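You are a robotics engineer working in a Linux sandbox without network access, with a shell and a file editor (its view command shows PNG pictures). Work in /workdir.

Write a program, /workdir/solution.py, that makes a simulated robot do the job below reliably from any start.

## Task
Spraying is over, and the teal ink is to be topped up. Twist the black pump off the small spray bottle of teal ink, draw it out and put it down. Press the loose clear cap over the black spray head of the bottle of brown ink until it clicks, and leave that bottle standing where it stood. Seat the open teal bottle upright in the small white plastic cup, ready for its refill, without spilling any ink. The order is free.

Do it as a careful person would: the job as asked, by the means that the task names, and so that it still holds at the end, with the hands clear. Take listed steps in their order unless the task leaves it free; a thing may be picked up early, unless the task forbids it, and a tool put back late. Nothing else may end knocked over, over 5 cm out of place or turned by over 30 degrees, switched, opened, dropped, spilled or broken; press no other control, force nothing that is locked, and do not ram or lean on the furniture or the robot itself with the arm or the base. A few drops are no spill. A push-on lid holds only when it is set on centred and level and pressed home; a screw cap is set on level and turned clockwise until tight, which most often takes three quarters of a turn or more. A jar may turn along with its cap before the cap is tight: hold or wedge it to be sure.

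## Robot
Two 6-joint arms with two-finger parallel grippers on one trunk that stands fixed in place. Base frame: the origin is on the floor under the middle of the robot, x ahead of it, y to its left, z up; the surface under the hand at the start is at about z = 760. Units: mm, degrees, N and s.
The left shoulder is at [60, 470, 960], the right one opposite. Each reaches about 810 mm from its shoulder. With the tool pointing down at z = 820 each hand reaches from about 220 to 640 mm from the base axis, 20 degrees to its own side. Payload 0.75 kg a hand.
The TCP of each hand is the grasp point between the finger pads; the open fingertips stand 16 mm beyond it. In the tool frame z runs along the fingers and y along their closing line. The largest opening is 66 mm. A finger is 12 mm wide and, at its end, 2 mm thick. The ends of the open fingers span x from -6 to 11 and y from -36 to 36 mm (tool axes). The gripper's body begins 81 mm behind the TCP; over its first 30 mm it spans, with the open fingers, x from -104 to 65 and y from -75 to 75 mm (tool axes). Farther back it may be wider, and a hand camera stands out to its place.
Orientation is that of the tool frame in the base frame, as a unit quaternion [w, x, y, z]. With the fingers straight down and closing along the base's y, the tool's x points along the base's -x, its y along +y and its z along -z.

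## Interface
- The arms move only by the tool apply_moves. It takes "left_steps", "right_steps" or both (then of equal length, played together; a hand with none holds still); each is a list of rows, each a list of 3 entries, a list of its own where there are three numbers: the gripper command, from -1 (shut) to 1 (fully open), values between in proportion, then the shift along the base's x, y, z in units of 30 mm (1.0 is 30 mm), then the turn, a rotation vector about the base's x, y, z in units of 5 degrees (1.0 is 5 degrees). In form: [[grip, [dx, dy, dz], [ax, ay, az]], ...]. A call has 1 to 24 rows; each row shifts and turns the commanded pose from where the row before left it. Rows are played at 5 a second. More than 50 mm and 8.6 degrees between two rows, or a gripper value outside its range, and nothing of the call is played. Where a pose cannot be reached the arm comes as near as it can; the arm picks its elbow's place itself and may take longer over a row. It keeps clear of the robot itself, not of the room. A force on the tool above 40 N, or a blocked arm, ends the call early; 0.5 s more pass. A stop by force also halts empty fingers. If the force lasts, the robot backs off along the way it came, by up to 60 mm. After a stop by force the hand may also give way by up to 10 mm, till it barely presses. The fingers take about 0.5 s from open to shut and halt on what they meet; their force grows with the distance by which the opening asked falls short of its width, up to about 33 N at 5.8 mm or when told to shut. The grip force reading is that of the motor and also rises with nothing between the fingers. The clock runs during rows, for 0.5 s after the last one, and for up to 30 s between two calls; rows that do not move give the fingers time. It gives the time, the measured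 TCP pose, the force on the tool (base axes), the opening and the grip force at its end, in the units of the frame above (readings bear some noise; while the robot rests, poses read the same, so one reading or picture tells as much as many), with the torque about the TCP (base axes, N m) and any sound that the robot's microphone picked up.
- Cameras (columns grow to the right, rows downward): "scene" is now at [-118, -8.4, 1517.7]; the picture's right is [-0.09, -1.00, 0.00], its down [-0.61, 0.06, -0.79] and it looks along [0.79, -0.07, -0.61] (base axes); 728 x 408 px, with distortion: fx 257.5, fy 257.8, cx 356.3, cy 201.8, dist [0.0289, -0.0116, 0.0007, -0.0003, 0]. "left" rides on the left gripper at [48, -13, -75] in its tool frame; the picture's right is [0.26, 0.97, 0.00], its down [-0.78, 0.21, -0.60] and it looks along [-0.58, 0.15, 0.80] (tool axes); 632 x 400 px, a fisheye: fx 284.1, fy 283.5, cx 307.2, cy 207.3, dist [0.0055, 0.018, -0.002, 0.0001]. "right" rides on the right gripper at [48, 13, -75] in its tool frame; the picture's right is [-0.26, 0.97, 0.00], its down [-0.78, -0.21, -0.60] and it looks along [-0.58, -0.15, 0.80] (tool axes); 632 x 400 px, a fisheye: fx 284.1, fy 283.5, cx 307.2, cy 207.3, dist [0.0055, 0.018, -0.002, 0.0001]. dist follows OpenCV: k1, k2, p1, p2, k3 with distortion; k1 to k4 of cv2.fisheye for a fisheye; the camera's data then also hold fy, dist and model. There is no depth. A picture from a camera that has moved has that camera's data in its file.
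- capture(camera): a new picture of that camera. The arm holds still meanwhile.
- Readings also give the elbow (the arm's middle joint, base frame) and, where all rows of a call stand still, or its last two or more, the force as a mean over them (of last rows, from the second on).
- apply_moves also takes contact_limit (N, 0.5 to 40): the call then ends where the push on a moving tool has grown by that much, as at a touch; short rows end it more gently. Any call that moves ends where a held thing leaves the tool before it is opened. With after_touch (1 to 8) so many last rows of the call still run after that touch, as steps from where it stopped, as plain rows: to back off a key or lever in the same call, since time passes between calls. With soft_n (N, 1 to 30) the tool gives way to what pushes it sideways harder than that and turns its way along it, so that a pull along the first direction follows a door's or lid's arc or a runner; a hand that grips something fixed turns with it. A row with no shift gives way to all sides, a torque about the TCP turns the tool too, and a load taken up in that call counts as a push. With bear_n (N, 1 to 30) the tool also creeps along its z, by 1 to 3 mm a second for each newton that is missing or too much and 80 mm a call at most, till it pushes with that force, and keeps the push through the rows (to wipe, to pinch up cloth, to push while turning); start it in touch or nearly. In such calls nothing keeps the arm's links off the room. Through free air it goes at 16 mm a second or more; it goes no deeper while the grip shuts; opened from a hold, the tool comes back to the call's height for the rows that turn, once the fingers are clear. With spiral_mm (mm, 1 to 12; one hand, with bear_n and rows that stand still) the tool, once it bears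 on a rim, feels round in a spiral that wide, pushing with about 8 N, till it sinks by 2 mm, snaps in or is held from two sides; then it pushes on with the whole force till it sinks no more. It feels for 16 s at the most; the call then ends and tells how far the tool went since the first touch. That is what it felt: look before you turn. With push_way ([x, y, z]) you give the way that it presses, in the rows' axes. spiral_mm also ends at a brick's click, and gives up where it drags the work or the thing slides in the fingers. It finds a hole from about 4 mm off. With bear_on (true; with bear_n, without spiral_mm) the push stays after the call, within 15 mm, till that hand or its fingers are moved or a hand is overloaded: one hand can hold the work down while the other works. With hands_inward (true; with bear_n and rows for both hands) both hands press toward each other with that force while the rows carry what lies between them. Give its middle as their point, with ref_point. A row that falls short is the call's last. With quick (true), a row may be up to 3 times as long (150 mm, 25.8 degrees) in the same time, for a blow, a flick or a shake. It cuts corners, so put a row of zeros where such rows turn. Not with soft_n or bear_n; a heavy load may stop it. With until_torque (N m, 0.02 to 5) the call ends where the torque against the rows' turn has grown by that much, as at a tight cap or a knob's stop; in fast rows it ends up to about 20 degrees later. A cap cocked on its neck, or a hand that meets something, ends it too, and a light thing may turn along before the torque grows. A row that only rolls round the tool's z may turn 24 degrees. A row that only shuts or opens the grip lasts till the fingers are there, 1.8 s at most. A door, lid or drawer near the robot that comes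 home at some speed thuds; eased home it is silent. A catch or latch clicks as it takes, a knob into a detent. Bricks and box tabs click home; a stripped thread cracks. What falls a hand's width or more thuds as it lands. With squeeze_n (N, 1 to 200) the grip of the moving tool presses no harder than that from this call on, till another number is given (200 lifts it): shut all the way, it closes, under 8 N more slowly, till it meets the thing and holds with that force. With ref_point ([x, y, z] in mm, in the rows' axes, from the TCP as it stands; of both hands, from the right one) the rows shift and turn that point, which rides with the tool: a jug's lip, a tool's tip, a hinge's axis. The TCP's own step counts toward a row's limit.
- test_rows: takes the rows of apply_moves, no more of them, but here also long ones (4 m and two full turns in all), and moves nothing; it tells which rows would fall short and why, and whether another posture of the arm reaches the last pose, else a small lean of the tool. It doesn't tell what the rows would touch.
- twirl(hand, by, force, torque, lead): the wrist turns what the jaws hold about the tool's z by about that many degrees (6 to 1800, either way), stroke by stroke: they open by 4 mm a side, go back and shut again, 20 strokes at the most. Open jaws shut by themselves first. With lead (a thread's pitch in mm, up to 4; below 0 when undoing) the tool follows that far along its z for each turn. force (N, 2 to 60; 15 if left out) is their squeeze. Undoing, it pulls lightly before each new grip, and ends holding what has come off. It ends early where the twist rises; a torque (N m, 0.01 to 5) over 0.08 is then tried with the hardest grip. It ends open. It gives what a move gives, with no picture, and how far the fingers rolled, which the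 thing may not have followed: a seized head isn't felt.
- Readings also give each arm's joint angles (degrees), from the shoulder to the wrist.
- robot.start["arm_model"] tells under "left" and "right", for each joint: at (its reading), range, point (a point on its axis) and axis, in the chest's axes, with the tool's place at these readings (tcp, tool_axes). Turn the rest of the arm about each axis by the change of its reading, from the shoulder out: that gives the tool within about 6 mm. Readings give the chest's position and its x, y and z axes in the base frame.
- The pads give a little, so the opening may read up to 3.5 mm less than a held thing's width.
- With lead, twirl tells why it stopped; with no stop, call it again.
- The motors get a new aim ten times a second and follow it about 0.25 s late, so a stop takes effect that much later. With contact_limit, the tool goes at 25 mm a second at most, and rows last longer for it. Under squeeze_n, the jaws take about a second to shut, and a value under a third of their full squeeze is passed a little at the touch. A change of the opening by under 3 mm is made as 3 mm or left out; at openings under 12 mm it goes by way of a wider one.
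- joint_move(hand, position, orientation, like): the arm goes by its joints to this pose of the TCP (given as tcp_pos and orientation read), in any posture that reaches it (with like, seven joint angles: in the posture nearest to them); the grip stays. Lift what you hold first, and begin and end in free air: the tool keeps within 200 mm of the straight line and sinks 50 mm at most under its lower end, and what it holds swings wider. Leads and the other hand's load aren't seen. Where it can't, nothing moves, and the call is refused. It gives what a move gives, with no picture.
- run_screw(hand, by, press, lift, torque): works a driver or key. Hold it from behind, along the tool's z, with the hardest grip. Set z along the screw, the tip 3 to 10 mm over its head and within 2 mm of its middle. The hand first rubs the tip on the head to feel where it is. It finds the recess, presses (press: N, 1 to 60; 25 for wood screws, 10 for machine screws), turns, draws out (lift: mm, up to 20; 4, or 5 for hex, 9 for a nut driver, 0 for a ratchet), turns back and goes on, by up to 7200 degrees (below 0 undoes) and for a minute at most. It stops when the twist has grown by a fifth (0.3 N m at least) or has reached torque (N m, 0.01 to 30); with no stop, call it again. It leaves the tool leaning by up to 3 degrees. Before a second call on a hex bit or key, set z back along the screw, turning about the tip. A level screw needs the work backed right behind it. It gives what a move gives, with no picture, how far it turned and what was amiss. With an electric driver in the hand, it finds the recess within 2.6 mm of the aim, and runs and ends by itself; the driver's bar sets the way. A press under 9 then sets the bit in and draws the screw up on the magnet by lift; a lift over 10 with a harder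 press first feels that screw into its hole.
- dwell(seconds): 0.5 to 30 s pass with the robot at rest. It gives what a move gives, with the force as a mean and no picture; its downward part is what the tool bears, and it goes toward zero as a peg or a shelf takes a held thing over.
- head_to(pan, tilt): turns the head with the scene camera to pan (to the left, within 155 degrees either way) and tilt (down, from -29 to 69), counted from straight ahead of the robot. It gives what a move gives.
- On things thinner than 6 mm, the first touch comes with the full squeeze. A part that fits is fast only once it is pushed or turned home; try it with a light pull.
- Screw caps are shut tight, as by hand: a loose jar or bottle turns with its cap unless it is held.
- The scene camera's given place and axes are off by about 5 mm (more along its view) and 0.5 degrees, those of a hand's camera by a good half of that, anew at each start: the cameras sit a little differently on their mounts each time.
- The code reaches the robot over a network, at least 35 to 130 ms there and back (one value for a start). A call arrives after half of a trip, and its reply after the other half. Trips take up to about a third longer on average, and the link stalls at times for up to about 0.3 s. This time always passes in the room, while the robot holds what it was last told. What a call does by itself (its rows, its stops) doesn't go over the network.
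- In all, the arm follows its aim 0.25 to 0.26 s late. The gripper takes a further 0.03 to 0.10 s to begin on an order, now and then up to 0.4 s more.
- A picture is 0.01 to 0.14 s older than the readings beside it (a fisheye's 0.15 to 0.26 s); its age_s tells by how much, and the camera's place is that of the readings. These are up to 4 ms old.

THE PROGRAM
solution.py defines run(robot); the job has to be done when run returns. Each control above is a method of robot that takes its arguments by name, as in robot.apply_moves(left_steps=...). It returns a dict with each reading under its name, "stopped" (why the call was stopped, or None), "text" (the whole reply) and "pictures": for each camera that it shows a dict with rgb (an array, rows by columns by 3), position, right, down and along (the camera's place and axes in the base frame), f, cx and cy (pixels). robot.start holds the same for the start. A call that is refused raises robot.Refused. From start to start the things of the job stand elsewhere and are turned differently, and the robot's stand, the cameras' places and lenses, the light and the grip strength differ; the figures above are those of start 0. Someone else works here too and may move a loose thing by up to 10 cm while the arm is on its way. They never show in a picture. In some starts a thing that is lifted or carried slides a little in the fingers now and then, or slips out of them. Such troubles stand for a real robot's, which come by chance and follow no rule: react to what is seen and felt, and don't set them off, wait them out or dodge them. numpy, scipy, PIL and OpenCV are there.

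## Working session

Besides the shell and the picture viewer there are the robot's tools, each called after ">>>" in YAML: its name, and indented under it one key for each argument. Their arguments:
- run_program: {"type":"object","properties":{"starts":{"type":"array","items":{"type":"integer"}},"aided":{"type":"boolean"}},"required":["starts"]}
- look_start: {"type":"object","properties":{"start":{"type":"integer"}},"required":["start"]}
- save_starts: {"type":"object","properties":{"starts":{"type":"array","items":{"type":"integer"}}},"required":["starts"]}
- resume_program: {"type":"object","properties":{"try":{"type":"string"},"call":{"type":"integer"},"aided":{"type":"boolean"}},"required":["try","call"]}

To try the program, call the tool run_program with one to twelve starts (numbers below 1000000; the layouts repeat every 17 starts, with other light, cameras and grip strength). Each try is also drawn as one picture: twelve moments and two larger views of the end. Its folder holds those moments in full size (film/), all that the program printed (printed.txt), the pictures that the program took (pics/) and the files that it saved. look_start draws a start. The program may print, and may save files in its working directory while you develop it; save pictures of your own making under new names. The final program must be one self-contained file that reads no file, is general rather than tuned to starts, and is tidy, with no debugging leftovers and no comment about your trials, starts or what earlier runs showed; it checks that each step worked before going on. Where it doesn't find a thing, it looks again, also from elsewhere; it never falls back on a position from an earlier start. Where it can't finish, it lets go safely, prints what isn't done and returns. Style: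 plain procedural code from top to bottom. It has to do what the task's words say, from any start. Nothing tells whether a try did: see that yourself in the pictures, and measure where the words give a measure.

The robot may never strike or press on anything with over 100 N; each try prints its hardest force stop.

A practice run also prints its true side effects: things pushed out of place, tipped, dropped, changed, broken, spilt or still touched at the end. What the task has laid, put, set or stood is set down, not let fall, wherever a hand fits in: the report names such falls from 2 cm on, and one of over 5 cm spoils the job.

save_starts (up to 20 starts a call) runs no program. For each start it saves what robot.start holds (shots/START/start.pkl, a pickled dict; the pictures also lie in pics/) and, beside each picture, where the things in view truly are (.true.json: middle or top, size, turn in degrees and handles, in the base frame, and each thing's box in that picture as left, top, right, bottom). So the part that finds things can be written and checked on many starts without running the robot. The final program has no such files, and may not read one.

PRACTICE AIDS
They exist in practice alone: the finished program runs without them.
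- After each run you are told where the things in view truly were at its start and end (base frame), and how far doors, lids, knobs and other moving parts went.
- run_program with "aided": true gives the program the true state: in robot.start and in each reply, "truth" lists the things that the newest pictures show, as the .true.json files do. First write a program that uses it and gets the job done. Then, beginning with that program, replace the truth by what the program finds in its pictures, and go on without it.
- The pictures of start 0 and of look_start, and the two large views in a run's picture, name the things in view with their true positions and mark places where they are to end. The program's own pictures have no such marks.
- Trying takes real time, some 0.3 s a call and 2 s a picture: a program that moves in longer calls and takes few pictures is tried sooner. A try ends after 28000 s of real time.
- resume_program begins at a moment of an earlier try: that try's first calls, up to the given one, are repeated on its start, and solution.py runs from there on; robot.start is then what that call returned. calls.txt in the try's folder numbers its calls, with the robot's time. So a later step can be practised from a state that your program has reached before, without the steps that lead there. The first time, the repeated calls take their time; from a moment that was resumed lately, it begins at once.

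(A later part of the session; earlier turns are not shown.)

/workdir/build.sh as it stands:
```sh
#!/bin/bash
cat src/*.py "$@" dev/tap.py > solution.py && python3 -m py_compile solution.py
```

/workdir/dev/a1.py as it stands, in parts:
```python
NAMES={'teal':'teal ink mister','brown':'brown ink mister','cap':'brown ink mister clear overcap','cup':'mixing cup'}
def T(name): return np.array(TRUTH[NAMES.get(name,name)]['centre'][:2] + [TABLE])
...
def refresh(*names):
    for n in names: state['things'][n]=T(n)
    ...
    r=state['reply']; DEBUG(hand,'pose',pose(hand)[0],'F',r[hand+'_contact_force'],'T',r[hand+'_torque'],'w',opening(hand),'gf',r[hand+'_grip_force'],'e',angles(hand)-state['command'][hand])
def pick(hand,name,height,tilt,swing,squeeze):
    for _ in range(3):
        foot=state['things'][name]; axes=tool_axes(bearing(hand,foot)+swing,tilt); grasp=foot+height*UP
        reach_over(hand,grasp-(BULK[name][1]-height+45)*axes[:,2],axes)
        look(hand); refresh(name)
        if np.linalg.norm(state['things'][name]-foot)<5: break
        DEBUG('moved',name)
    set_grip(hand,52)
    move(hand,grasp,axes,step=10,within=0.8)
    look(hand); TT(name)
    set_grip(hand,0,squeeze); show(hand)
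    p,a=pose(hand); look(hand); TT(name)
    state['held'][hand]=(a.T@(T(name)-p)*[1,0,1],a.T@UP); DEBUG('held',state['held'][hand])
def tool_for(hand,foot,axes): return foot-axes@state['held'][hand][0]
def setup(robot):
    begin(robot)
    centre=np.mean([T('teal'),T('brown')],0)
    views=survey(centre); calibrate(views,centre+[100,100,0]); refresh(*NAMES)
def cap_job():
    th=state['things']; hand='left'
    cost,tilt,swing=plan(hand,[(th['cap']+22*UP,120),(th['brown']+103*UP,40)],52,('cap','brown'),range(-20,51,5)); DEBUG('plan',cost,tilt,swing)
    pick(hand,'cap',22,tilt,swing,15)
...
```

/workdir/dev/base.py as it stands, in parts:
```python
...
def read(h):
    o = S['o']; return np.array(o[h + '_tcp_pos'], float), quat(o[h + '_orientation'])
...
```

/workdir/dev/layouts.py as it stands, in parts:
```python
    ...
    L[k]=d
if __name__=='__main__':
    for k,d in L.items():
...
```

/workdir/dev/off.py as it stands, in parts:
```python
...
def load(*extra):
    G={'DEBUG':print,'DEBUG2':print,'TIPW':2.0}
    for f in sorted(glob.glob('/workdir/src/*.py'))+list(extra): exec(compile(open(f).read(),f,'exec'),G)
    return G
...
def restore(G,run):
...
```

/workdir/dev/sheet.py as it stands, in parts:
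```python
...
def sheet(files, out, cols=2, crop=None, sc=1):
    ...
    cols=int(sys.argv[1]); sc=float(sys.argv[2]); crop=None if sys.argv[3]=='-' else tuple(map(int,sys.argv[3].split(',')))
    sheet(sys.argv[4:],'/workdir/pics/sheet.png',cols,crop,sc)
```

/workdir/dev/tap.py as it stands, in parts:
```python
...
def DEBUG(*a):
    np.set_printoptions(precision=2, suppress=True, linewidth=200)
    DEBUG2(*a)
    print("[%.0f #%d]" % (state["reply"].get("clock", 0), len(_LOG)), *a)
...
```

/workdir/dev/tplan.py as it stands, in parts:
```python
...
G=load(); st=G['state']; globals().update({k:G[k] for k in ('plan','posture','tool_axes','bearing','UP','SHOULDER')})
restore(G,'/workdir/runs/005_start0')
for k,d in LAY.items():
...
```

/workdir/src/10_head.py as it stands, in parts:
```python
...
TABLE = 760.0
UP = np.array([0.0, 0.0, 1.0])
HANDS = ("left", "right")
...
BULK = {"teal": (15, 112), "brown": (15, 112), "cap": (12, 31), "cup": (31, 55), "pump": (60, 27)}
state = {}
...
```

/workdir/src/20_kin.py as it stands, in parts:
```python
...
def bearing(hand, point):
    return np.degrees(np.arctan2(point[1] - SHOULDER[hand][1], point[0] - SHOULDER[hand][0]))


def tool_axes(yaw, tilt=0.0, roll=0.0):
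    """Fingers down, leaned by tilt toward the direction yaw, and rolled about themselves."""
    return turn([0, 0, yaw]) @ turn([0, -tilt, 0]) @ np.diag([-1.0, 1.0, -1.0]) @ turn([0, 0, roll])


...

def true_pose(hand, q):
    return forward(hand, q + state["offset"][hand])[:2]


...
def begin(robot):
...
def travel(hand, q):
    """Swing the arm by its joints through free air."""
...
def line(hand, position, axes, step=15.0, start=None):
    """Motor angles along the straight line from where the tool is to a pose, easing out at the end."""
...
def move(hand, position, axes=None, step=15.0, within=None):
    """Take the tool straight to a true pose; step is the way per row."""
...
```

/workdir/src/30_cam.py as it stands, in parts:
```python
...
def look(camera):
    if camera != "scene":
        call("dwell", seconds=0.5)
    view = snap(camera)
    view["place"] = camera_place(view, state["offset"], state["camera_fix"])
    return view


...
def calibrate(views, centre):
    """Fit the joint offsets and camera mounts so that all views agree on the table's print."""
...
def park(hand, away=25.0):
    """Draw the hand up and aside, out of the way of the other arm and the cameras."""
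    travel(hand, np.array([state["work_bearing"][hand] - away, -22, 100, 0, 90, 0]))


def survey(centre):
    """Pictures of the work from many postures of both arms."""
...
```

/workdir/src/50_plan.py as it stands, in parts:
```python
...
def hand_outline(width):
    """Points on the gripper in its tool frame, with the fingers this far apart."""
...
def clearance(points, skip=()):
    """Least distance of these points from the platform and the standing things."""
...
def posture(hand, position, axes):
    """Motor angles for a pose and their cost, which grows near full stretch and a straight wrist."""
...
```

```bash
cd /workdir && for r in 007_start0 007_start3; do grep -v sound runs/$r/fine.txt | cut -c1-170 | head -75; echo; done
```

```text
[68 #71] calibration {'left': 3206, 'right': 3334, 'scene': 332} [[ 0.16  0.22 -0.55 -0.82  2.28 -3.01]
 [ 1.04  0.33 -0.11 -2.33  0.08 -0.82]
 [-0.23 -0.48  2.61 -0.06 -0.1  -0.01]
 [-1.33 -1.99  3.61  0.27 -0.05  0.18]
 [ 1.16 -2.43 -0.28  0.71 -0.04  0.1 ]] median 0.16904387850762403 tips [ 0.  -0.  -0.  -0.  -0.4 -0.2  0.2 -0. ] [[[218.1, 126.6], [401.0, 170.4]], [[216.0, 175.1], [399
[68 #71] plan 13.094576172372594 15 0
[83 #74]    moved left [0.2 1.4 1.1]
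[87 #78]    settle left [ 0.2 -0.3  0.9] 0.43 [ 0.02 -0.2   0.26 -0.08 -0.48  0.16]
[88 #79]    moved left [ 0.2 -0.2  0.8]
[89 #81]    truth cap [330.0, 100.0, 775.0] tilt 0 yaw -90.0 [760.0, 791.0]
[92 #82] left pose [330.42 100.3  781.58] F [-1.6, 2.7, 0.4] T [-0.3, -0.16, 0.03] w 23.6 gf 11.7 e [-0.    1.13  0.29 -0.3   0.1   0.3 ]
[93 #84]    truth cap [333.0, 101.0, 776.0] tilt 1 yaw -90.0 [760.0, 792.0]
[93 #84] held (array([ 4.51,  0.  , 21.13]), array([-0.25,  0.  , -0.97]))
[95 #86]    moved left [0.8 0.3 1. ]
[96 #88]    truth cap [332.0, 101.0, 795.0] tilt 1 yaw -90.0 [779.0, 811.0]
[96 #88] left pose [329.66 100.02 800.8 ] F [-1.9, 0.7, -1.8] T [-0.29, -0.13, 0.06] w 23.6 gf 12.2 e [ 0.    1.15  0.32  0.    0.01 -0.1 ]
[100 #90]    moved left [ 0.4 -0.8  0.9]
[105 #94]    moved left [ 1.2 -0.   1.8]
[106 #96]    truth cap [420.0, 2.0, 896.0] tilt 1 yaw -89.0 [880.0, 912.0]
[106 #96]    truth brown [420.0, 0.0, 797.0] tilt 0 yaw -90.0 [760.0, 834.0]
[107 #97]    settle left [-0.8 -0.6 -0.2] 0.26 [ 0.03  0.06 -0.1   0.23  0.1   0.06]
[108 #98]    settle left [ 0.7 -0.   0.8] 0.42 [-0.14  0.01 -0.17  0.31  0.1   0.06]
[108 #99]    settle left [0.2 0.4 0.4] 0.44 [-0.14  0.05 -0.2   0.31  0.31  0.06]
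[109 #100]    moved left [0.  0.6 0.2]
[110 #102]    truth cap [421.0, 1.0, 886.0] tilt 1 yaw -89.0 [870.0, 901.0]
[110 #102]    truth brown [420.0, 0.0, 797.0] tilt 0 yaw -90.0 [760.0, 834.0]
[112 #103]    settle left [0.8 0.6 0.2] 0.17 [-0.13 -0.05  0.07  0.11 -0.08 -0.04]
[113 #104]    settle left [-0.   0.   0.3] 0.11 [ 0.02 -0.05  0.03 -0.07 -0.02 -0.04]
[113 #105]    moved left [-0.1 -0.1  0.4]
[114 #107]    truth cap [422.0, 2.0, 869.0] tilt 1 yaw -89.0 [854.0, 885.0]
[114 #107]    truth brown [420.0, 0.0, 797.0] tilt 0 yaw -90.0 [760.0, 834.0]
[114 #107] left pose [419.34   0.94 875.15] F [6.0, -7.2, 0.5] T [0.05, 0.13, 0.01] w 23.6 gf 12.2 e [-0.    1.61  0.4  -0.    0.    0.  ]
[117 #110]    truth cap [422.0, 1.0, 864.0] tilt 1 yaw -89.0 [848.0, 879.0]
[117 #110]    truth brown [420.0, 0.0, 797.0] tilt 0 yaw -90.0 [760.0, 834.0]
[117 #110] left pose [419.42  -0.01 869.24] F [3.7, -4.6, 10.2] T [0.38, 0.41, 0.05] w 23.6 gf 12.1 e [ 0.04 -0.03 -0.    0.04  0.19  0.06]
[119 #113]    truth cap [422.0, 1.0, 863.0] tilt 1 yaw -89.0 [848.0, 879.0]
[119 #113]    truth brown [420.0, 0.0, 797.0] tilt 0 yaw -90.0 [760.0, 834.0]
[119 #113] left pose [419.58  -0.27 868.98] F [-11.5, 15.5, 7.4] T [-0.34, -0.22, 0.02] w 23.6 gf 12.0 e [ 0.1  -0.55 -0.1   0.04  0.2   0.06]
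[121 #116]    truth cap [423.0, 0.0, 864.0] tilt 1 yaw -89.0 [848.0, 879.0]
[121 #116]    truth brown [420.0, 0.0, 797.0] tilt 1 yaw -90.0 [760.0, 834.0]
[121 #116] left pose [420.59  -0.94 868.72] F [-10.4, 13.1, 11.1] T [-0.29, -0.23, 0.0] w 23.6 gf 12.1 e [ 0.12 -1.05 -0.18  0.06 -0.08  0.06]
[123 #119]    truth cap [422.0, 0.0, 863.0] tilt 1 yaw -89.0 [847.0, 879.0]
[123 #119]    truth brown [420.0, 0.0, 797.0] tilt 0 yaw -90.0 [760.0, 834.0]
[123 #119] left pose [420.29  -0.92 867.95] F [-1.6, 1.5, 17.5] T [0.14, 0.08, -0.02] w 23.6 gf 12.7 e [ 0.11 -1.52 -0.42  0.16 -0.14  0.06]
[124 #122]    truth cap [422.0, 0.0, 863.0] tilt 2 yaw -89.0 [847.0, 879.0]
[124 #122]    truth brown [420.0, 0.0, 797.0] tilt 0 yaw -90.0 [760.0, 834.0]
[124 #122] left pose [420.04  -0.77 867.32] F [3.7, -4.1, 21.3] T [0.4, 0.28, 0.02] w 23.8 gf 12.5 e [ 0.09 -2.12 -0.51  0.25 -0.23  0.06]
[126 #125]    truth cap [422.0, 1.0, 863.0] tilt 3 yaw -89.0 [847.0, 879.0]
[126 #125]    truth brown [420.0, 0.0, 797.0] tilt 0 yaw -90.0 [760.0, 834.0]
[126 #125] left pose [419.14  -0.18 857.18] F [-3.1, 0.4, 18.4] T [0.07, 0.12, 0.01] w 24.0 gf 13.2 e [ 0.1  -1.76 -0.56  0.35 -0.53  0.06]
[128 #128]    truth cap [422.0, 1.0, 863.0] tilt 3 yaw -89.0 [847.0, 879.0]
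[128 #128]    truth brown [420.0, 0.0, 797.0] tilt 0 yaw -90.0 [760.0, 834.0]
[128 #128] left pose [418.65   0.35 857.08] F [-9.6, 13.0, 18.5] T [-0.44, -0.04, 0.05] w 24.0 gf 13.2 e [ 0.13 -2.33 -0.64  0.26 -0.6   0.16]
[130 #131]    truth cap [421.0, 2.0, 863.0] tilt 3 yaw -89.0 [847.0, 879.0]
[130 #131]    truth brown [420.0, 1.0, 797.0] tilt 0 yaw -90.0 [760.0, 834.0]
[130 #131] left pose [418.37   0.84 857.09] F [-11.2, 13.6, 21.5] T [-0.44, -0.07, 0.02] w 24.0 gf 13.4 e [ 0.16 -2.9  -0.86  0.26 -0.31  0.26]
[132 #134]    truth cap [422.0, 1.0, 863.0] tilt 3 yaw -89.0 [846.0, 879.0]
[132 #134]    truth brown [420.0, 0.0, 797.0] tilt 0 yaw -90.0 [760.0, 834.0]
[132 #134] left pose [418.99   0.17 856.68] F [7.5, -9.8, 34.3] T [0.41, 0.7, -0.07] w 24.0 gf 13.2 e [ 0.16 -3.43 -1.06  0.26 -0.61  0.36]
[134 #137]    truth cap [422.0, 1.0, 863.0] tilt 3 yaw -89.0 [846.0, 879.0]
[134 #137]    truth brown [420.0, 0.0, 797.0] tilt 0 yaw -90.0 [760.0, 834.0]
[134 #137] left pose [418.95   0.4  856.55] F [1.4, -2.8, 34.7] T [0.06, 0.46, -0.03] w 24.0 gf 13.2 e [ 0.17 -4.06 -1.19  0.16 -0.62  0.46]
[136 #140]    truth cap [422.0, 1.0, 863.0] tilt 3 yaw -89.0 [846.0, 879.0]
[136 #140]    truth brown [420.0, 0.0, 797.0] tilt 0 yaw -90.0 [760.0, 834.0]
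[136 #140] left pose [419.     0.24 856.51] F [-3.8, 3.8, 36.4] T [-0.09, 0.19, 0.04] w 24.0 gf 13.6 e [ 0.19 -4.66 -1.32  0.26 -0.7   0.7 ]
[139 #144]    truth cap [411.0, -6.0, 865.0] tilt 8 yaw -86.0 [847.0, 882.0]
[139 #144]    truth brown [416.0, -2.0, 798.0] tilt 7 yaw -90.0 [759.0, 838.0]
[142 #146]    moved left [ 1.4 -0.3  1.1]
[143 #148]    truth cap [421.0, 2.0, 863.0] tilt 3 yaw -82.0 [847.0, 880.0]
[143 #148]    truth brown [420.0, 0.0, 797.0] tilt 0 yaw -90.0 [760.0, 834.0]
[145 #150]    moved left [ 0.9 -0.9  0.8]

[68 #71] calibration {'left': 3011, 'right': 2841, 'scene': 406} [[-0.34  0.29 -0.38 -0.91  0.74 -2.9 ]
 [-1.47  0.07 -0.56  5.49 -0.76  0.08]
 [-1.82 -1.85 -4.9  -0.22  0.24  0.11]
 [-0.94  0.14 -0.44 -0.01  0.24  0.39]
 [-2.   -3.15  4.75  0.63 -0.37 -0.36]] median 0.13072892782447712 tips [-0.4 -0.   0.4 -0.  -0.1 -0.1  0.1  0.1] [[[227.4, 135.0], [396.9, 175.5]], [[216.2, 169.8], [391
[68 #71] plan 40.49307335741076 40 40
[83 #74]    moved left [ 0.9 -0.9  1.2]
[87 #78]    settle left [-0.   0.5 -0.3] 0.43 [ 0.05  0.02  0.23 -0.83  0.03  0.55]
[88 #79]    moved left [-0.2  0.9  0.2]
[89 #81]    truth cap [430.0, 100.0, 775.0] tilt 0 yaw -90.0 [760.0, 791.0]
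[92 #82] left pose [429.99  99.5  782.03] F [1.0, 1.9, 0.4] T [-0.27, 0.05, -0.27] w 24.4 gf 12.6 e [0.02 1.29 0.32 0.11 0.09 0.1 ]
[93 #84]    truth cap [429.0, 95.0, 776.0] tilt 1 yaw -89.0 [760.0, 791.0]
[93 #84] held (array([14.56, -0.  , 16.57]), array([-0.64, -0.  , -0.77]))
[96 #86]    moved left [ 1.  -1.   2.8]
[96 #88]    truth cap [428.0, 95.0, 793.0] tilt 1 yaw -89.0 [777.0, 809.0]
[96 #88] left pose [428.72 100.61 799.19] F [4.9, -6.8, -3.2] T [0.2, -0.01, 0.29] w 24.4 gf 12.6 e [0.04 1.17 0.43 0.19 0.08 0.3 ]
[100 #90]    moved left [0.5 0.3 0.9]
[105 #94]    moved left [0.5 0.1 0.3]
[106 #96]    truth cap [518.0, -7.0, 898.0] tilt 1 yaw -90.0 [882.0, 913.0]
[106 #96]    truth brown [520.0, 0.0, 797.0] tilt 0 yaw -90.0 [760.0, 834.0]
[107 #97]    settle left [ 0.6 -0.7  1.2] 0.31 [ 0.06  0.18 -0.47 -0.19  0.24 -0.18]
[108 #98]    settle left [ 0.8 -0.6  4.1] 0.51 [ 0.05 -0.08 -0.47 -0.19  0.33 -0.48]
[109 #99]    settle left [-1.1  0.8 -1.6] 0.41 [ 0.12 -0.11  0.53 -0.4  -0.05  0.22]
[110 #100]    settle left [-1.   0.6 -0.9] 0.52 [ 0.13 -0.08  0.36 -0.39  0.06  0.02]
[110 #101]    settle left [-0.6 -0.2  0.7] 0.43 [ 0.13 -0.09  0.14 -0.39  0.04  0.02]
[111 #102]    settle left [ 0.5 -0.   1.2] 0.46 [ 0.05 -0.01 -0.07 -0.39  0.05 -0.08]
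[112 #103]    settle left [ 0.8  0.8 -4.2] 0.82 [ 0.04  0.46  0.02 -0.7  -0.05  0.02]
[113 #104]    settle left [-1.2  1.7 -7. ] 0.96 [ 0.04  0.47  0.23 -0.1   0.26 -0.08]
[114 #105]    settle left [0.3 1.1 0. ] 0.11 [-0.08 -0.13  0.23  0.   -0.04 -0.08]
[115 #106]    settle left [ 0.1  1.1 -2.5] 0.03 [-0.08 -0.13  0.73 -0.2  -0.55  0.32]
[116 #108]    moved left [1.8 1.7 2.6]
[118 #110]    truth cap [517.0, -8.0, 883.0] tilt 1 yaw -90.0 [867.0, 899.0]
[118 #110]    truth brown [520.0, 0.0, 797.0] tilt 0 yaw -90.0 [760.0, 834.0]
[119 #111]    settle left [-1.5  4.3 -9. ] 1.13 [-0.13  0.16  1.06  0.08 -0.03  0.4 ]
[119 #112]   TEXT apply_moves ['heard: click']
[120 #112]    settle left [-0.8  1.4 -3.7] 0.96 [-0.13  0.16  0.08  0.68  0.19  0.2 ]
[120 #113]    settle left [-0.6  1.4 -3.2] 1.1 [-0.09  0.28 -0.21  0.59  0.48  0.4 ]
[121 #114]    settle left [-1.1  1.1 -3.6] 1.18 [-0.08  0.29 -0.21  0.79  0.48  0.3 ]
[122 #115]    settle left [-0.8  0.5 -2.8] 1.17 [-0.09  0.31 -0.4   0.89  0.48  0.2 ]
[123 #116]    settle left [-0.6  0.2 -2.6] 0.86 [ 0.11  0.48 -0.53 -0.01  0.67  0.7 ]
[124 #117]    settle left [-0.6  2.4 -4.8] 0.62 [-0.03  0.17  0.47 -0.22  0.08  0.4 ]
[124 #118]    settle left [-1.2  2.1 -4.8] 0.64 [-0.07  0.06  0.57  0.19 -0.03  0.2 ]
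[125 #119]    settle left [-1.5  1.  -3.8] 0.78 [-0.07 -0.01  0.47  0.59 -0.14  0.2 ]
[126 #120]    settle left [-0.1  1.9 -3.2] 1.2 [-0.22 -0.01  0.37  0.58 -0.13  0.7 ]
[128 #122]    moved left [-1.9  3.4 -9. ]
[128 #124]    truth cap [521.0, -10.0, 884.0] tilt 2 yaw -89.0 [868.0, 900.0]
[128 #124]    truth brown [521.0, 0.0, 797.0] tilt 0 yaw -90.0 [760.0, 834.0]
[128 #124] left pose [522.49  -3.53 886.1 ] F [-10.5, 14.2, -1.2] T [-0.18, -0.19, -0.18] w 24.4 gf 12.4 e [-0.13  1.64 -1.09  1.    0.8  -1.3 ]
[128 #125]   TEXT apply_moves ['heard: click']
[132 #127]    truth cap [522.0, -10.0, 877.0] tilt 1 yaw -89.0 [861.0, 893.0]
[132 #127]    truth brown [521.0, 0.0, 797.0] tilt 1 yaw -90.0 [760.0, 834.0]
[132 #127] left pose [523.52  -3.52 879.13] F [-0.6, 0.6, 10.8] T [-0.2, -0.04, -0.2] w 24.4 gf 13.0 e [ 0.08 -0.27 -0.66 -0.45  0.05 -0.78]
[134 #130]    truth cap [521.0, -10.0, 876.0] tilt 1 yaw -89.0 [860.0, 891.0]
[134 #130]    truth brown [521.0, 0.0, 797.0] tilt 0 yaw -90.0 [760.0, 834.0]
[134 #130] left pose [522.71  -3.34 877.87] F [0.6, -1.1, 15.3] T [0.0, -0.11, -0.17] w 24.4 gf 13.0 e [ 0.13 -1.1  -0.47 -0.95 -0.47 -0.62]
[136 #133]    truth cap [521.0, -9.0, 876.0] tilt 1 yaw -88.0 [860.0, 891.0]
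[136 #133]    truth brown [521.0, 1.0, 797.0] tilt 0 yaw -90.0 [760.0, 834.0]
[136 #133] left pose [522.57  -2.72 878.09] F [-4.4, 7.5, 16.1] T [0.06, -0.37, -0.22] w 24.4 gf 12.5 e [ 0.17 -1.7  -0.57 -1.34 -0.67 -0.52]
[137 #136]    truth cap [521.0, -8.0, 875.0] tilt 1 yaw -88.0 [860.0, 891.0]
[137 #136]    truth brown [521.0, 1.0, 797.0] tilt 1 yaw -90.0 [760.0, 834.0]
[137 #136] left pose [522.43  -2.08 877.4 ] F [-4.0, 6.0, 19.1] T [-0.03, -0.38, -0.28] w 24.4 gf 13.4 e [ 0.18 -2.29 -0.62 -1.67 -0.84 -0.42]
[139 #139]    truth cap [520.0, -8.0, 875.0] tilt 1 yaw -88.0 [859.0, 890.0]
[139 #139]    truth brown [521.0, 1.0, 797.0] tilt 1 yaw -90.0 [760.0, 834.0]
[139 #139] left pose [522.13  -1.67 876.72] F [-5.3, 7.9, 21.6] T [0.32, -0.2, -0.04] w 24.4 gf 12.4 e [ 0.18 -2.83 -0.66 -1.92 -0.67 -0.32]
[141 #142]    truth cap [520.0, -8.0, 874.0] tilt 1 yaw -88.0 [859.0, 890.0]
[141 #142]    truth brown [521.0, 1.0, 797.0] tilt 0 yaw -90.0 [760.0, 834.0]
[141 #142] left pose [522.56  -2.03 876.49] F [-1.6, 1.8, 25.8] T [0.4, 0.03, 0.1] w 24.4 gf 12.6 e [ 0.17 -3.3  -0.94 -2.19 -0.67 -0.1 ]
[143 #145]    truth cap [520.0, -9.0, 874.0] tilt 1 yaw -88.0 [858.0, 890.0]
[143 #145]    truth brown [521.0, 1.0, 797.0] tilt 0 yaw -90.0 [760.0, 834.0]
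[143 #145] left pose [522.63  -2.55 876.22] F [3.4, -8.2, 31.5] T [0.69, -0.18, 0.21] w 24.4 gf 13.3 e [ 0.15 -3.88 -1.14 -2.37 -0.87 -0.58]
[145 #148]    truth cap [520.0, -9.0, 874.0] tilt 1 yaw -88.0 [858.0, 890.0]
[145 #148]    truth brown [520.0, 1.0, 797.0] tilt 0 yaw -90.0 [760.0, 834.0]
[145 #148] left pose [522.55  -2.39 876.16] F [8.0, -10.8, 33.8] T [0.42, 0.1, 0.13] w 24.4 gf 12.2 e [ 0.15 -4.51 -1.29 -2.38 -1.1  -0.85]
[147 #151]    truth cap [520.0, -8.0, 874.0] tilt 2 yaw -88.0 [858.0, 890.0]
[147 #151]    truth brown [520.0, 2.0, 797.0] tilt 0 yaw -90.0 [760.0, 834.0]
```

```bash
cd /workdir && cat > dev/ov.py <<'EOF'
from off import *
import cv2
G=load(); st=G['state']
NAMES={'teal':'teal ink mister','brown':'brown ink mister','cap':'brown ink mister clear overcap','cup':'mixing cup'}
RINGS={'teal':[(0,15),(58,15),(66,13.5),(81,13.5),(112,12)],'brown':[(0,15),(58,15),(66,13.5),(81,13.5),(88,10.7),(106,7.5)],'cap':[(0,12),(31,12)],'cup':[(0,22.5),(55,30.5)]}
def overlay(v,sc=3,names=NAMES):
    im=cv2.resize(v['rgb'].astype(np.uint8),None,fx=sc,fy=sc,interpolation=cv2.INTER_CUBIC)
    a=np.linspace(0,2*np.pi,24,endpoint=False)
    for n in names:
        t=v['truth'].get(NAMES[n])
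        if not t: continue
        f=np.array(t['centre'][:2]+[t['centre'][2]-t['size'][2]/2])
        for z,r in RINGS[n]:
            P=f+np.c_[r*np.cos(a),r*np.sin(a),z+0*a]
            for u in G['project'](v,P): cv2.circle(im,tuple(np.round((u+.5)*sc-.5).astype(int).tolist()),1,(255,0,0),-1)
    if v['camera']!='scene':
        p,ax=G['true_pose'](v['camera'],v['q'])
        for s in (-1,1):
            P=np.array([[8.6,s*v['opening']/2,15.5],[8.6,s*v['opening']/2,0],[0,0,0]])@ax.T+p
            for u in G['project'](v,P): cv2.circle(im,tuple(np.round((u+.5)*sc-.5).astype(int).tolist()),2,(0,255,0),-1)
    return im
if __name__=='__main__':
    ims=[]
    for arg in sys.argv[2:]:
        run,idx=arg.split(':'); L,views,truth=restore(G,'/workdir/runs/'+run)
        for i in idx.split(','):
            v=min(views,key=lambda v:abs(v['i']+1-int(i))); im=overlay(v,2)[0:480,330:930].copy()
            cv2.putText(im,'%s #%d'%(run,v['i']+1),(5,15),0,.5,(255,0,255)); ims.append(im)
    c=int(sys.argv[1]); ims+=[ims[0]*0]*(-len(ims)%c)
    cv2.imwrite('/workdir/pics/sheet.png',np.vstack([np.hstack(ims[i:i+c]) for i in range(0,len(ims),c)])[...,::-1])
EOF
cd dev && python3 ov.py 3 007_start0:76,81,84,107,116,144 007_start3:76,81,84
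```

```text
(no output)
```

View /workdir/pics/sheet.png

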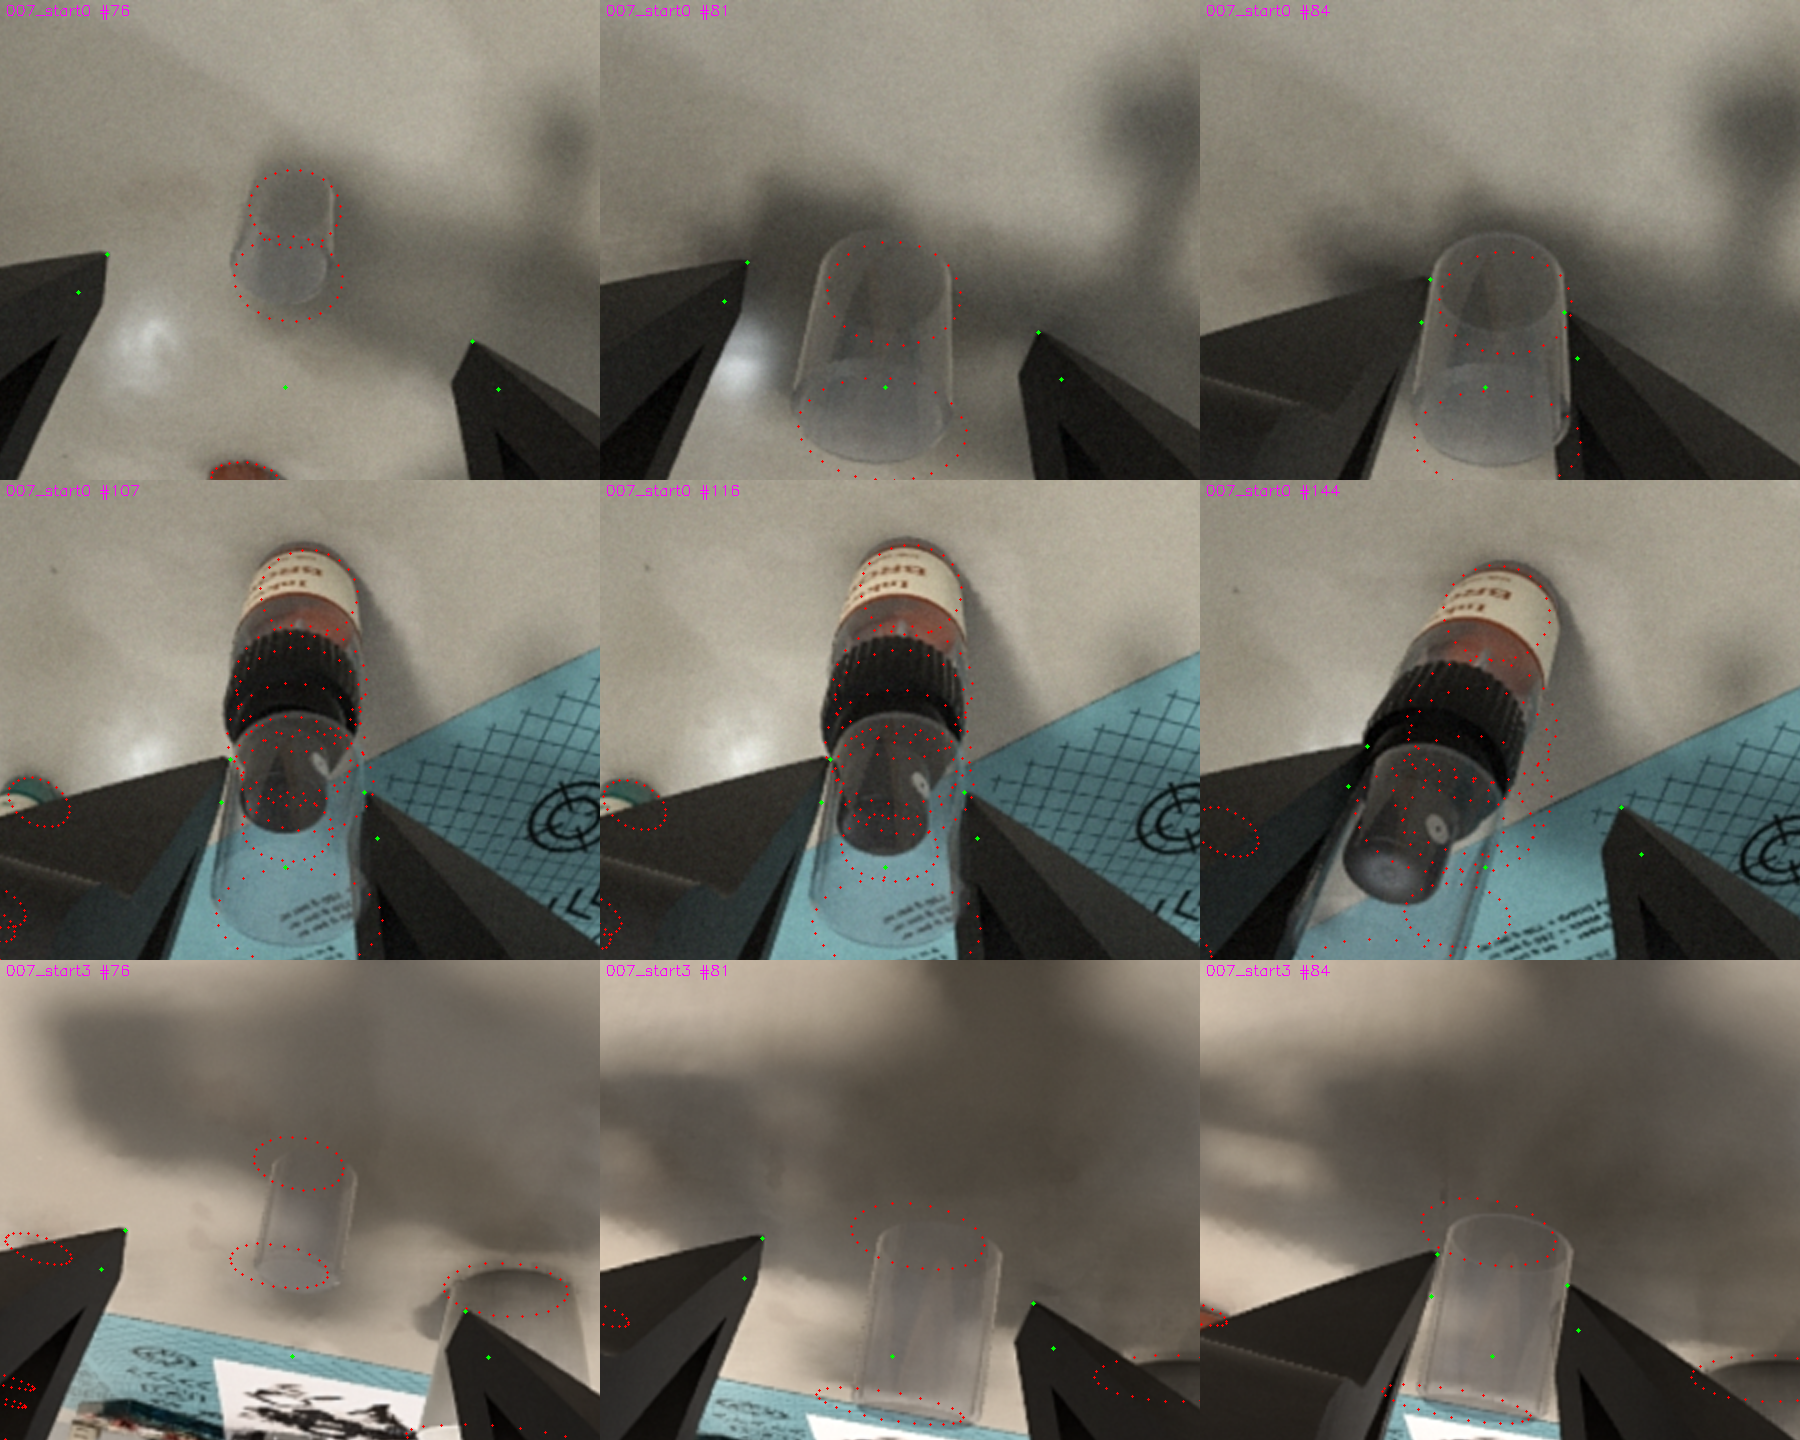

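```bash
cd /workdir && sed -n 66,76p runs/007_start0/calls.txt | cut -c1-150 && cat >> dev/tap.py <<'EOF'
EOF
python3 - <<'EOF'
a=open('/workdir/dev/a1.py').read()
open('/workdir/dev/lib.py','w').write(a[:a.index('def pick(')]+'''
def setup(robot):
    begin(robot)
    centre=np.mean([T('teal'),T('brown')],0)
    views=survey(centre); calibrate(views,centre+[100,100,0]); refresh(*NAMES)
    return views
''')
EOF
cat > dev/e6.py <<'EOF'
def run(robot):
    setup(robot); th=state['things']
    for hand in HANDS:
        for name in th:
            h=BULK[name][1]
            for tilt,swing,back,z in [(0,0,35,h),(0,60,45,h),(25,0,35,h),(35,-45,40,h),(35,45,40,h),(62,0,70,max(48,h/2)),(62,35,70,max(48,h/2)),(62,-35,70,max(48,h*0.7))]:
                if name=='cup': back+=20
                axes=tool_axes(bearing(hand,th[name])+swing,tilt); p=th[name]+z*UP-back*axes[:,2]
                if p[2]<TABLE+70: p[2]=TABLE+70
                pts=p+hand_outline(66)@axes.T
                if posture(hand,p,axes)[1]>45 or clearance(pts)<8 or pts[:,2].min()<TABLE+12: continue
                top=np.r_[p[:2],max(p[2],TABLE+190)]
                if posture(hand,top,axes)[1]>60: continue
                try:
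                    travel(hand,posture(hand,top,axes)[0]); move(hand,p,axes,step=25); look(hand); DEBUG('view',hand,name,tilt,swing); move(hand,top,axes,step=30)
                except Failure as e: DEBUG(e)
        park(hand)
EOF
./build.sh dev/lib.py dev/e6.py
```

```text
66 64.5 s joint_move
67 65.5 s dwell
68 66.5 s dwell
69 66.6 s capture
70 68.1 s joint_move
71 80.0 s joint_move
72 82.0 s apply_moves
73 82.7 s apply_moves
74 83.8 s dwell
75 83.8 s capture
76 85.0 s apply_moves
```

>>> run_program:
  starts: [0,9]
  aided: true

```text
start 0: the program ran to its end; ended at 346 s after 303 calls; force stops 0; side effects: none; picture: runs/008_start0/film.png
truly, at the start (base frame, mm): teal ink mister middle [420.0, -150.0, 797.0], turned -90.0 degrees; brown ink mister pump collar middle [420.0, 0.0, 806.0], turned -90.0 degrees; mixing cup top [433.0, 231.0, 764.0], turned 154.0 degrees; teal ink mister spray head middle [420.0, -150.0, 859.0], slid to -0.0 (shut 0.0, open 5.0); teal ink mister clear overcap middle [420.0, -150.0, 856.0], turned -90.0 degrees; teal ink mister pump collar middle [420.0, -150.0, 806.0], turned -90.0 degrees; brown ink mister spray head middle [420.0, 0.0, 859.0], slid to -0.0 (shut 0.0, open 5.0); brown ink mister clear overcap middle [330.0, 100.0, 775.0], turned -90.0 degrees; brown ink mister middle [420.0, 0.0, 797.0], turned -90.0 degrees; mixing cup middle [433.0, 231.0, 788.0], turned 154.0 degrees; felt wax dauber middle [550.0, -380.0, 793.0], turned -90.0 degrees
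truly, at the end (base frame, mm): teal ink mister middle [420.0, -150.0, 797.0], turned -90.0 degrees; brown ink mister pump collar middle [420.0, 0.0, 806.0], turned -90.0 degrees; mixing cup top [433.0, 231.0, 764.0], turned 154.0 degrees; teal ink mister spray head middle [420.0, -150.0, 859.0], slid to -0.0 (shut 0.0, open 5.0); teal ink mister clear overcap middle [420.0, -150.0, 856.0], turned -90.0 degrees; teal ink mister pump collar middle [420.0, -150.0, 806.0], turned -90.0 degrees; mixing cup middle [433.0, 231.0, 788.0], turned 154.0 degrees; felt wax dauber middle [550.0, -380.0, 793.0], turned -90.0 degrees; brown ink mister clear overcap middle [330.0, 100.0, 775.0], turned -90.0 degrees; paper violet middle [558.0, 442.0, 789.0], turned -90.0 degrees; brown ink mister spray head middle [420.0, 0.0, 859.0], slid to -0.0 (shut 0.0, open 5.0)
truly, parts that move: teal ink mister spray head slides from 0 (shut) to 5 (open) mm: -0 at the start, -0 to -0 on the way, -0 at the end; brown ink mister spray head slides from 0 (shut) to 5 (open) mm: -0 at the start, -0 to -0 on the way, -0 at the end
[68 #71] calibration {'left': 3156, 'right': 3296, 'scene': 346} [[ 0.14  0.33 -0.62 -0.76  2.26 -3.  ]
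 [ 1.09  0.35 -0.05 -2.33  0.08 -0.91]
 [-0.25 -0.57  2.73 -0.1  -0.1  -0.02]
 [-1.21 -2.12  3.47  0.17 -0.12  0.15]
 [ 1.17 -2.48 -0.03  0.69 -0.01  0.02]] median 0.16713401838282063 tips [-0.1 -0.1  0.1 -0.  -0.3 -0.2  0.1  0. ] [[[218.1, 126.6], [401.0, 170.4]], [[216.0, 175.1], [399.7, 130.3]]]
[82 #76] view left teal 62 35
[89 #83] view left brown 25 0
[96 #90] view left brown 35 -45
[104 #97] view left brown 35 45
[111 #104] view left brown 62 35
[121 #111] view left brown 62 -35
[129 #118] view left cap 0 0
[138 #125] view left cap 0 60
[146 #132] view left cap 25 0
[154 #139] view left cap 35 -45
[164 #146] view left cap 35 45
[174 #153] view left cap 62 -35
[182 #160] view left cup 0 0
[190 #167] view left cup 0 60
[197 #174] view left cup 25 0
[204 #181] view left cup 35 -45
[213 #188] view left cup 35 45
[221 #195] view left cup 62 35
[231 #202] view left cup 62 -35
[241 #210] view right teal 0 0
[247 #217] view right teal 0 60
[253 #224] view right teal 25 0
[260 #231] view right teal 35 -45
[268 #238] view right teal 35 45
[275 #245] view right teal 62 35
[285 #252] view right teal 62 -35
[293 #259] view right brown 25 0
[300 #266] view right brown 35 -45
[307 #273] view right brown 35 45
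[316 #280] view right brown 62 -35
[324 #287] view right cap 25 0
[332 #294] view right cap 35 -45
[341 #301] view right cap 35 45
cpu 11.20364121

start 9: the program ran to its end; ended at 378 s after 324 calls; force stops 0; side effects: none; picture: runs/008_start9/film.png
truly, at the start (base frame, mm): teal ink mister middle [470.0, -150.0, 797.0], turned -90.0 degrees; brown ink mister pump collar middle [470.0, 0.0, 806.0], turned -90.0 degrees; mixing cup top [449.0, 177.0, 764.0], turned -34.0 degrees; mixing cup middle [449.0, 177.0, 788.0], turned -34.0 degrees; brown ink mister clear overcap middle [380.0, 100.0, 775.0], turned -90.0 degrees; teal ink mister spray head middle [470.0, -150.0, 859.0], slid to -0.0 (shut 0.0, open 5.0); teal ink mister clear overcap middle [470.0, -150.0, 856.0], turned -90.0 degrees; brown ink mister spray head middle [470.0, 0.0, 859.0], slid to -0.0 (shut 0.0, open 5.0); teal ink mister pump collar middle [470.0, -150.0, 806.0], turned -90.0 degrees; brown ink mister middle [470.0, 0.0, 797.0], turned -90.0 degrees; paper violet middle [608.0, 442.0, 789.0], turned -90.0 degrees; filigree diamond ornament middle [701.0, 153.0, 763.0], turned -90.0 degrees; keyhole ornament middle [718.0, 185.0, 763.0], turned -90.0 degrees; acanthus leaf ornament middle [732.0, 222.0, 764.0], turned -90.0 degrees; paper violet middle [665.0, 428.0, 789.0], turned -90.0 degrees; paint-stained paper sheet middle [734.0, 180.0, 762.0], its own corners [[582.0, 280.0, 761.0], [590.0, 70.0, 761.0], [878.0, 86.0, 778.0], [879.0, 291.0, 765.0]], 100% lying open
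truly, at the end (base frame, mm): teal ink mister middle [470.0, -150.0, 797.0], turned -90.0 degrees; brown ink mister pump collar middle [470.0, 0.0, 806.0], turned -90.0 degrees; mixing cup top [449.0, 177.0, 764.0], turned -34.0 degrees; teal ink mister spray head middle [470.0, -150.0, 859.0], slid to -0.0 (shut 0.0, open 5.0); teal ink mister clear overcap middle [470.0, -150.0, 856.0], turned -90.0 degrees; teal ink mister pump collar middle [470.0, -150.0, 806.0], turned -90.0 degrees; mixing cup middle [449.0, 177.0, 788.0], turned -34.0 degrees; brown ink mister clear overcap middle [380.0, 100.0, 775.0], turned -90.0 degrees; felt wax dauber middle [600.0, -380.0, 793.0], turned -90.0 degrees
truly, parts that move: teal ink mister spray head slides from 0 (shut) to 5 (open) mm: -0 at the start, -0 to -0 on the way, -0 at the end; brown ink mister spray head slides from 0 (shut) to 5 (open) mm: -0 at the start, -0 to -0 on the way, -0 at the end
[70 #71] calibration {'left': 2799, 'right': 2728, 'scene': 331} [[-0.71  0.21 -0.35  1.91  2.76  1.36]
 [-0.58 -0.    0.28  1.73  1.87 -4.53]
 [-0.18 -4.53 -2.38  0.21  0.18 -0.03]
 [ 2.76 -2.41 -1.31  0.12 -0.02  0.03]
 [-0.87  2.26 -1.86 -0.41 -0.5  -0.32]] median 0.1770689834906206 tips [-0.4 -0.1  0.4 -0.  -0.4 -0.1  0.4 -0. ] [[[222.9, 143.6], [396.8, 185.0]], [[213.2, 177.6], [387.0, 135.8]]]
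[84 #76] view left teal 62 35
[92 #83] view left brown 25 0
[98 #90] view left brown 35 -45
[106 #97] view left brown 35 45
[113 #104] view left brown 62 35
[123 #111] view left brown 62 -35
[132 #118] view left cap 0 0
[141 #125] view left cap 0 60
[149 #132] view left cap 25 0
[157 #139] view left cap 35 -45
[167 #146] view left cap 35 45
[175 #153] view left cap 62 35
[186 #160] view left cap 62 -35
[194 #167] view left cup 0 0
[202 #174] view left cup 0 60
[209 #181] view left cup 25 0
[217 #188] view left cup 35 -45
[226 #195] view left cup 35 45
[233 #202] view left cup 62 35
[244 #209] view left cup 62 -35
[254 #217] view right teal 0 0
[261 #224] view right teal 0 60
[267 #231] view right teal 25 0
[274 #238] view right teal 35 -45
[282 #245] view right teal 35 45
[289 #252] view right teal 62 35
[300 #259] view right teal 62 -35
[308 #266] view right brown 25 0
[315 #273] view right brown 35 -45
[322 #280] view right brown 35 45
[330 #287] view right brown 62 -35
[339 #294] view right cap 25 0
[347 #301] view right cap 35 -45
[356 #308] view right cap 35 45
[366 #315] view right cap 62 -35
[373 #322] view right cup 62 -35
cpu 11.427118279
```

```bash
cd /workdir/dev && cat > side.py <<'EOF'
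from off import *
import cv2
from ov import NAMES
G=load(); st=G['state']
def rect(v,foot,h,w=36,sc=7):
    c=v['place'][0]; d=(foot-c)*[1,1,0]; d/=np.linalg.norm(d); s=np.array([d[1],-d[0],0])
    z=np.arange(h+8,-8,-1/sc); u=np.arange(-w,w,1/sc)
    P=foot+z[:,None,None]*G['UP']+u[None,:,None]*s
    im=G['sample'](v['rgb'],G['project'](v,P)); im=np.clip(255*(im/255)**0.65,0,255).astype(np.uint8)
    for k in range(0,h+8,10):
        y=int((h+8-k)*sc); cv2.line(im,(0,y),(25,y),(255,0,0)); cv2.putText(im,str(k),(26,y+4),0,.4,(255,0,0))
    for k in range(-30,31,5):
        x=int((w+k)*sc); cv2.line(im,(x,0),(x,12+8*(k%10==0)),(255,0,0))
    cv2.putText(im,'cam z%.0f d%.0f'%(c[2]-760,np.linalg.norm((foot-c)[:2])),(60,35),0,.5,(255,0,255))
    return im
if __name__=='__main__':
    ims=[]
    for arg in sys.argv[1:]:
        run,n,idx=arg.split(':'); L,views,truth=restore(G,'/workdir/runs/'+run)
        for i in idx.split(','):
            v=min(views,key=lambda v:abs(v['i']+1-int(i))); ims.append(rect(v,np.array(truth[NAMES[n]]['centre'][:2]+[760.]),112,24 if n!='cup' else 38))
    cv2.imwrite('/workdir/pics/sheet.png',np.hstack(ims)[...,::-1])
EOF
python3 side.py 008_start0:brown:104,111 008_start0:teal:252 008_start0:cap:153 008_start0:cup:202
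```

```text
(no output)
```

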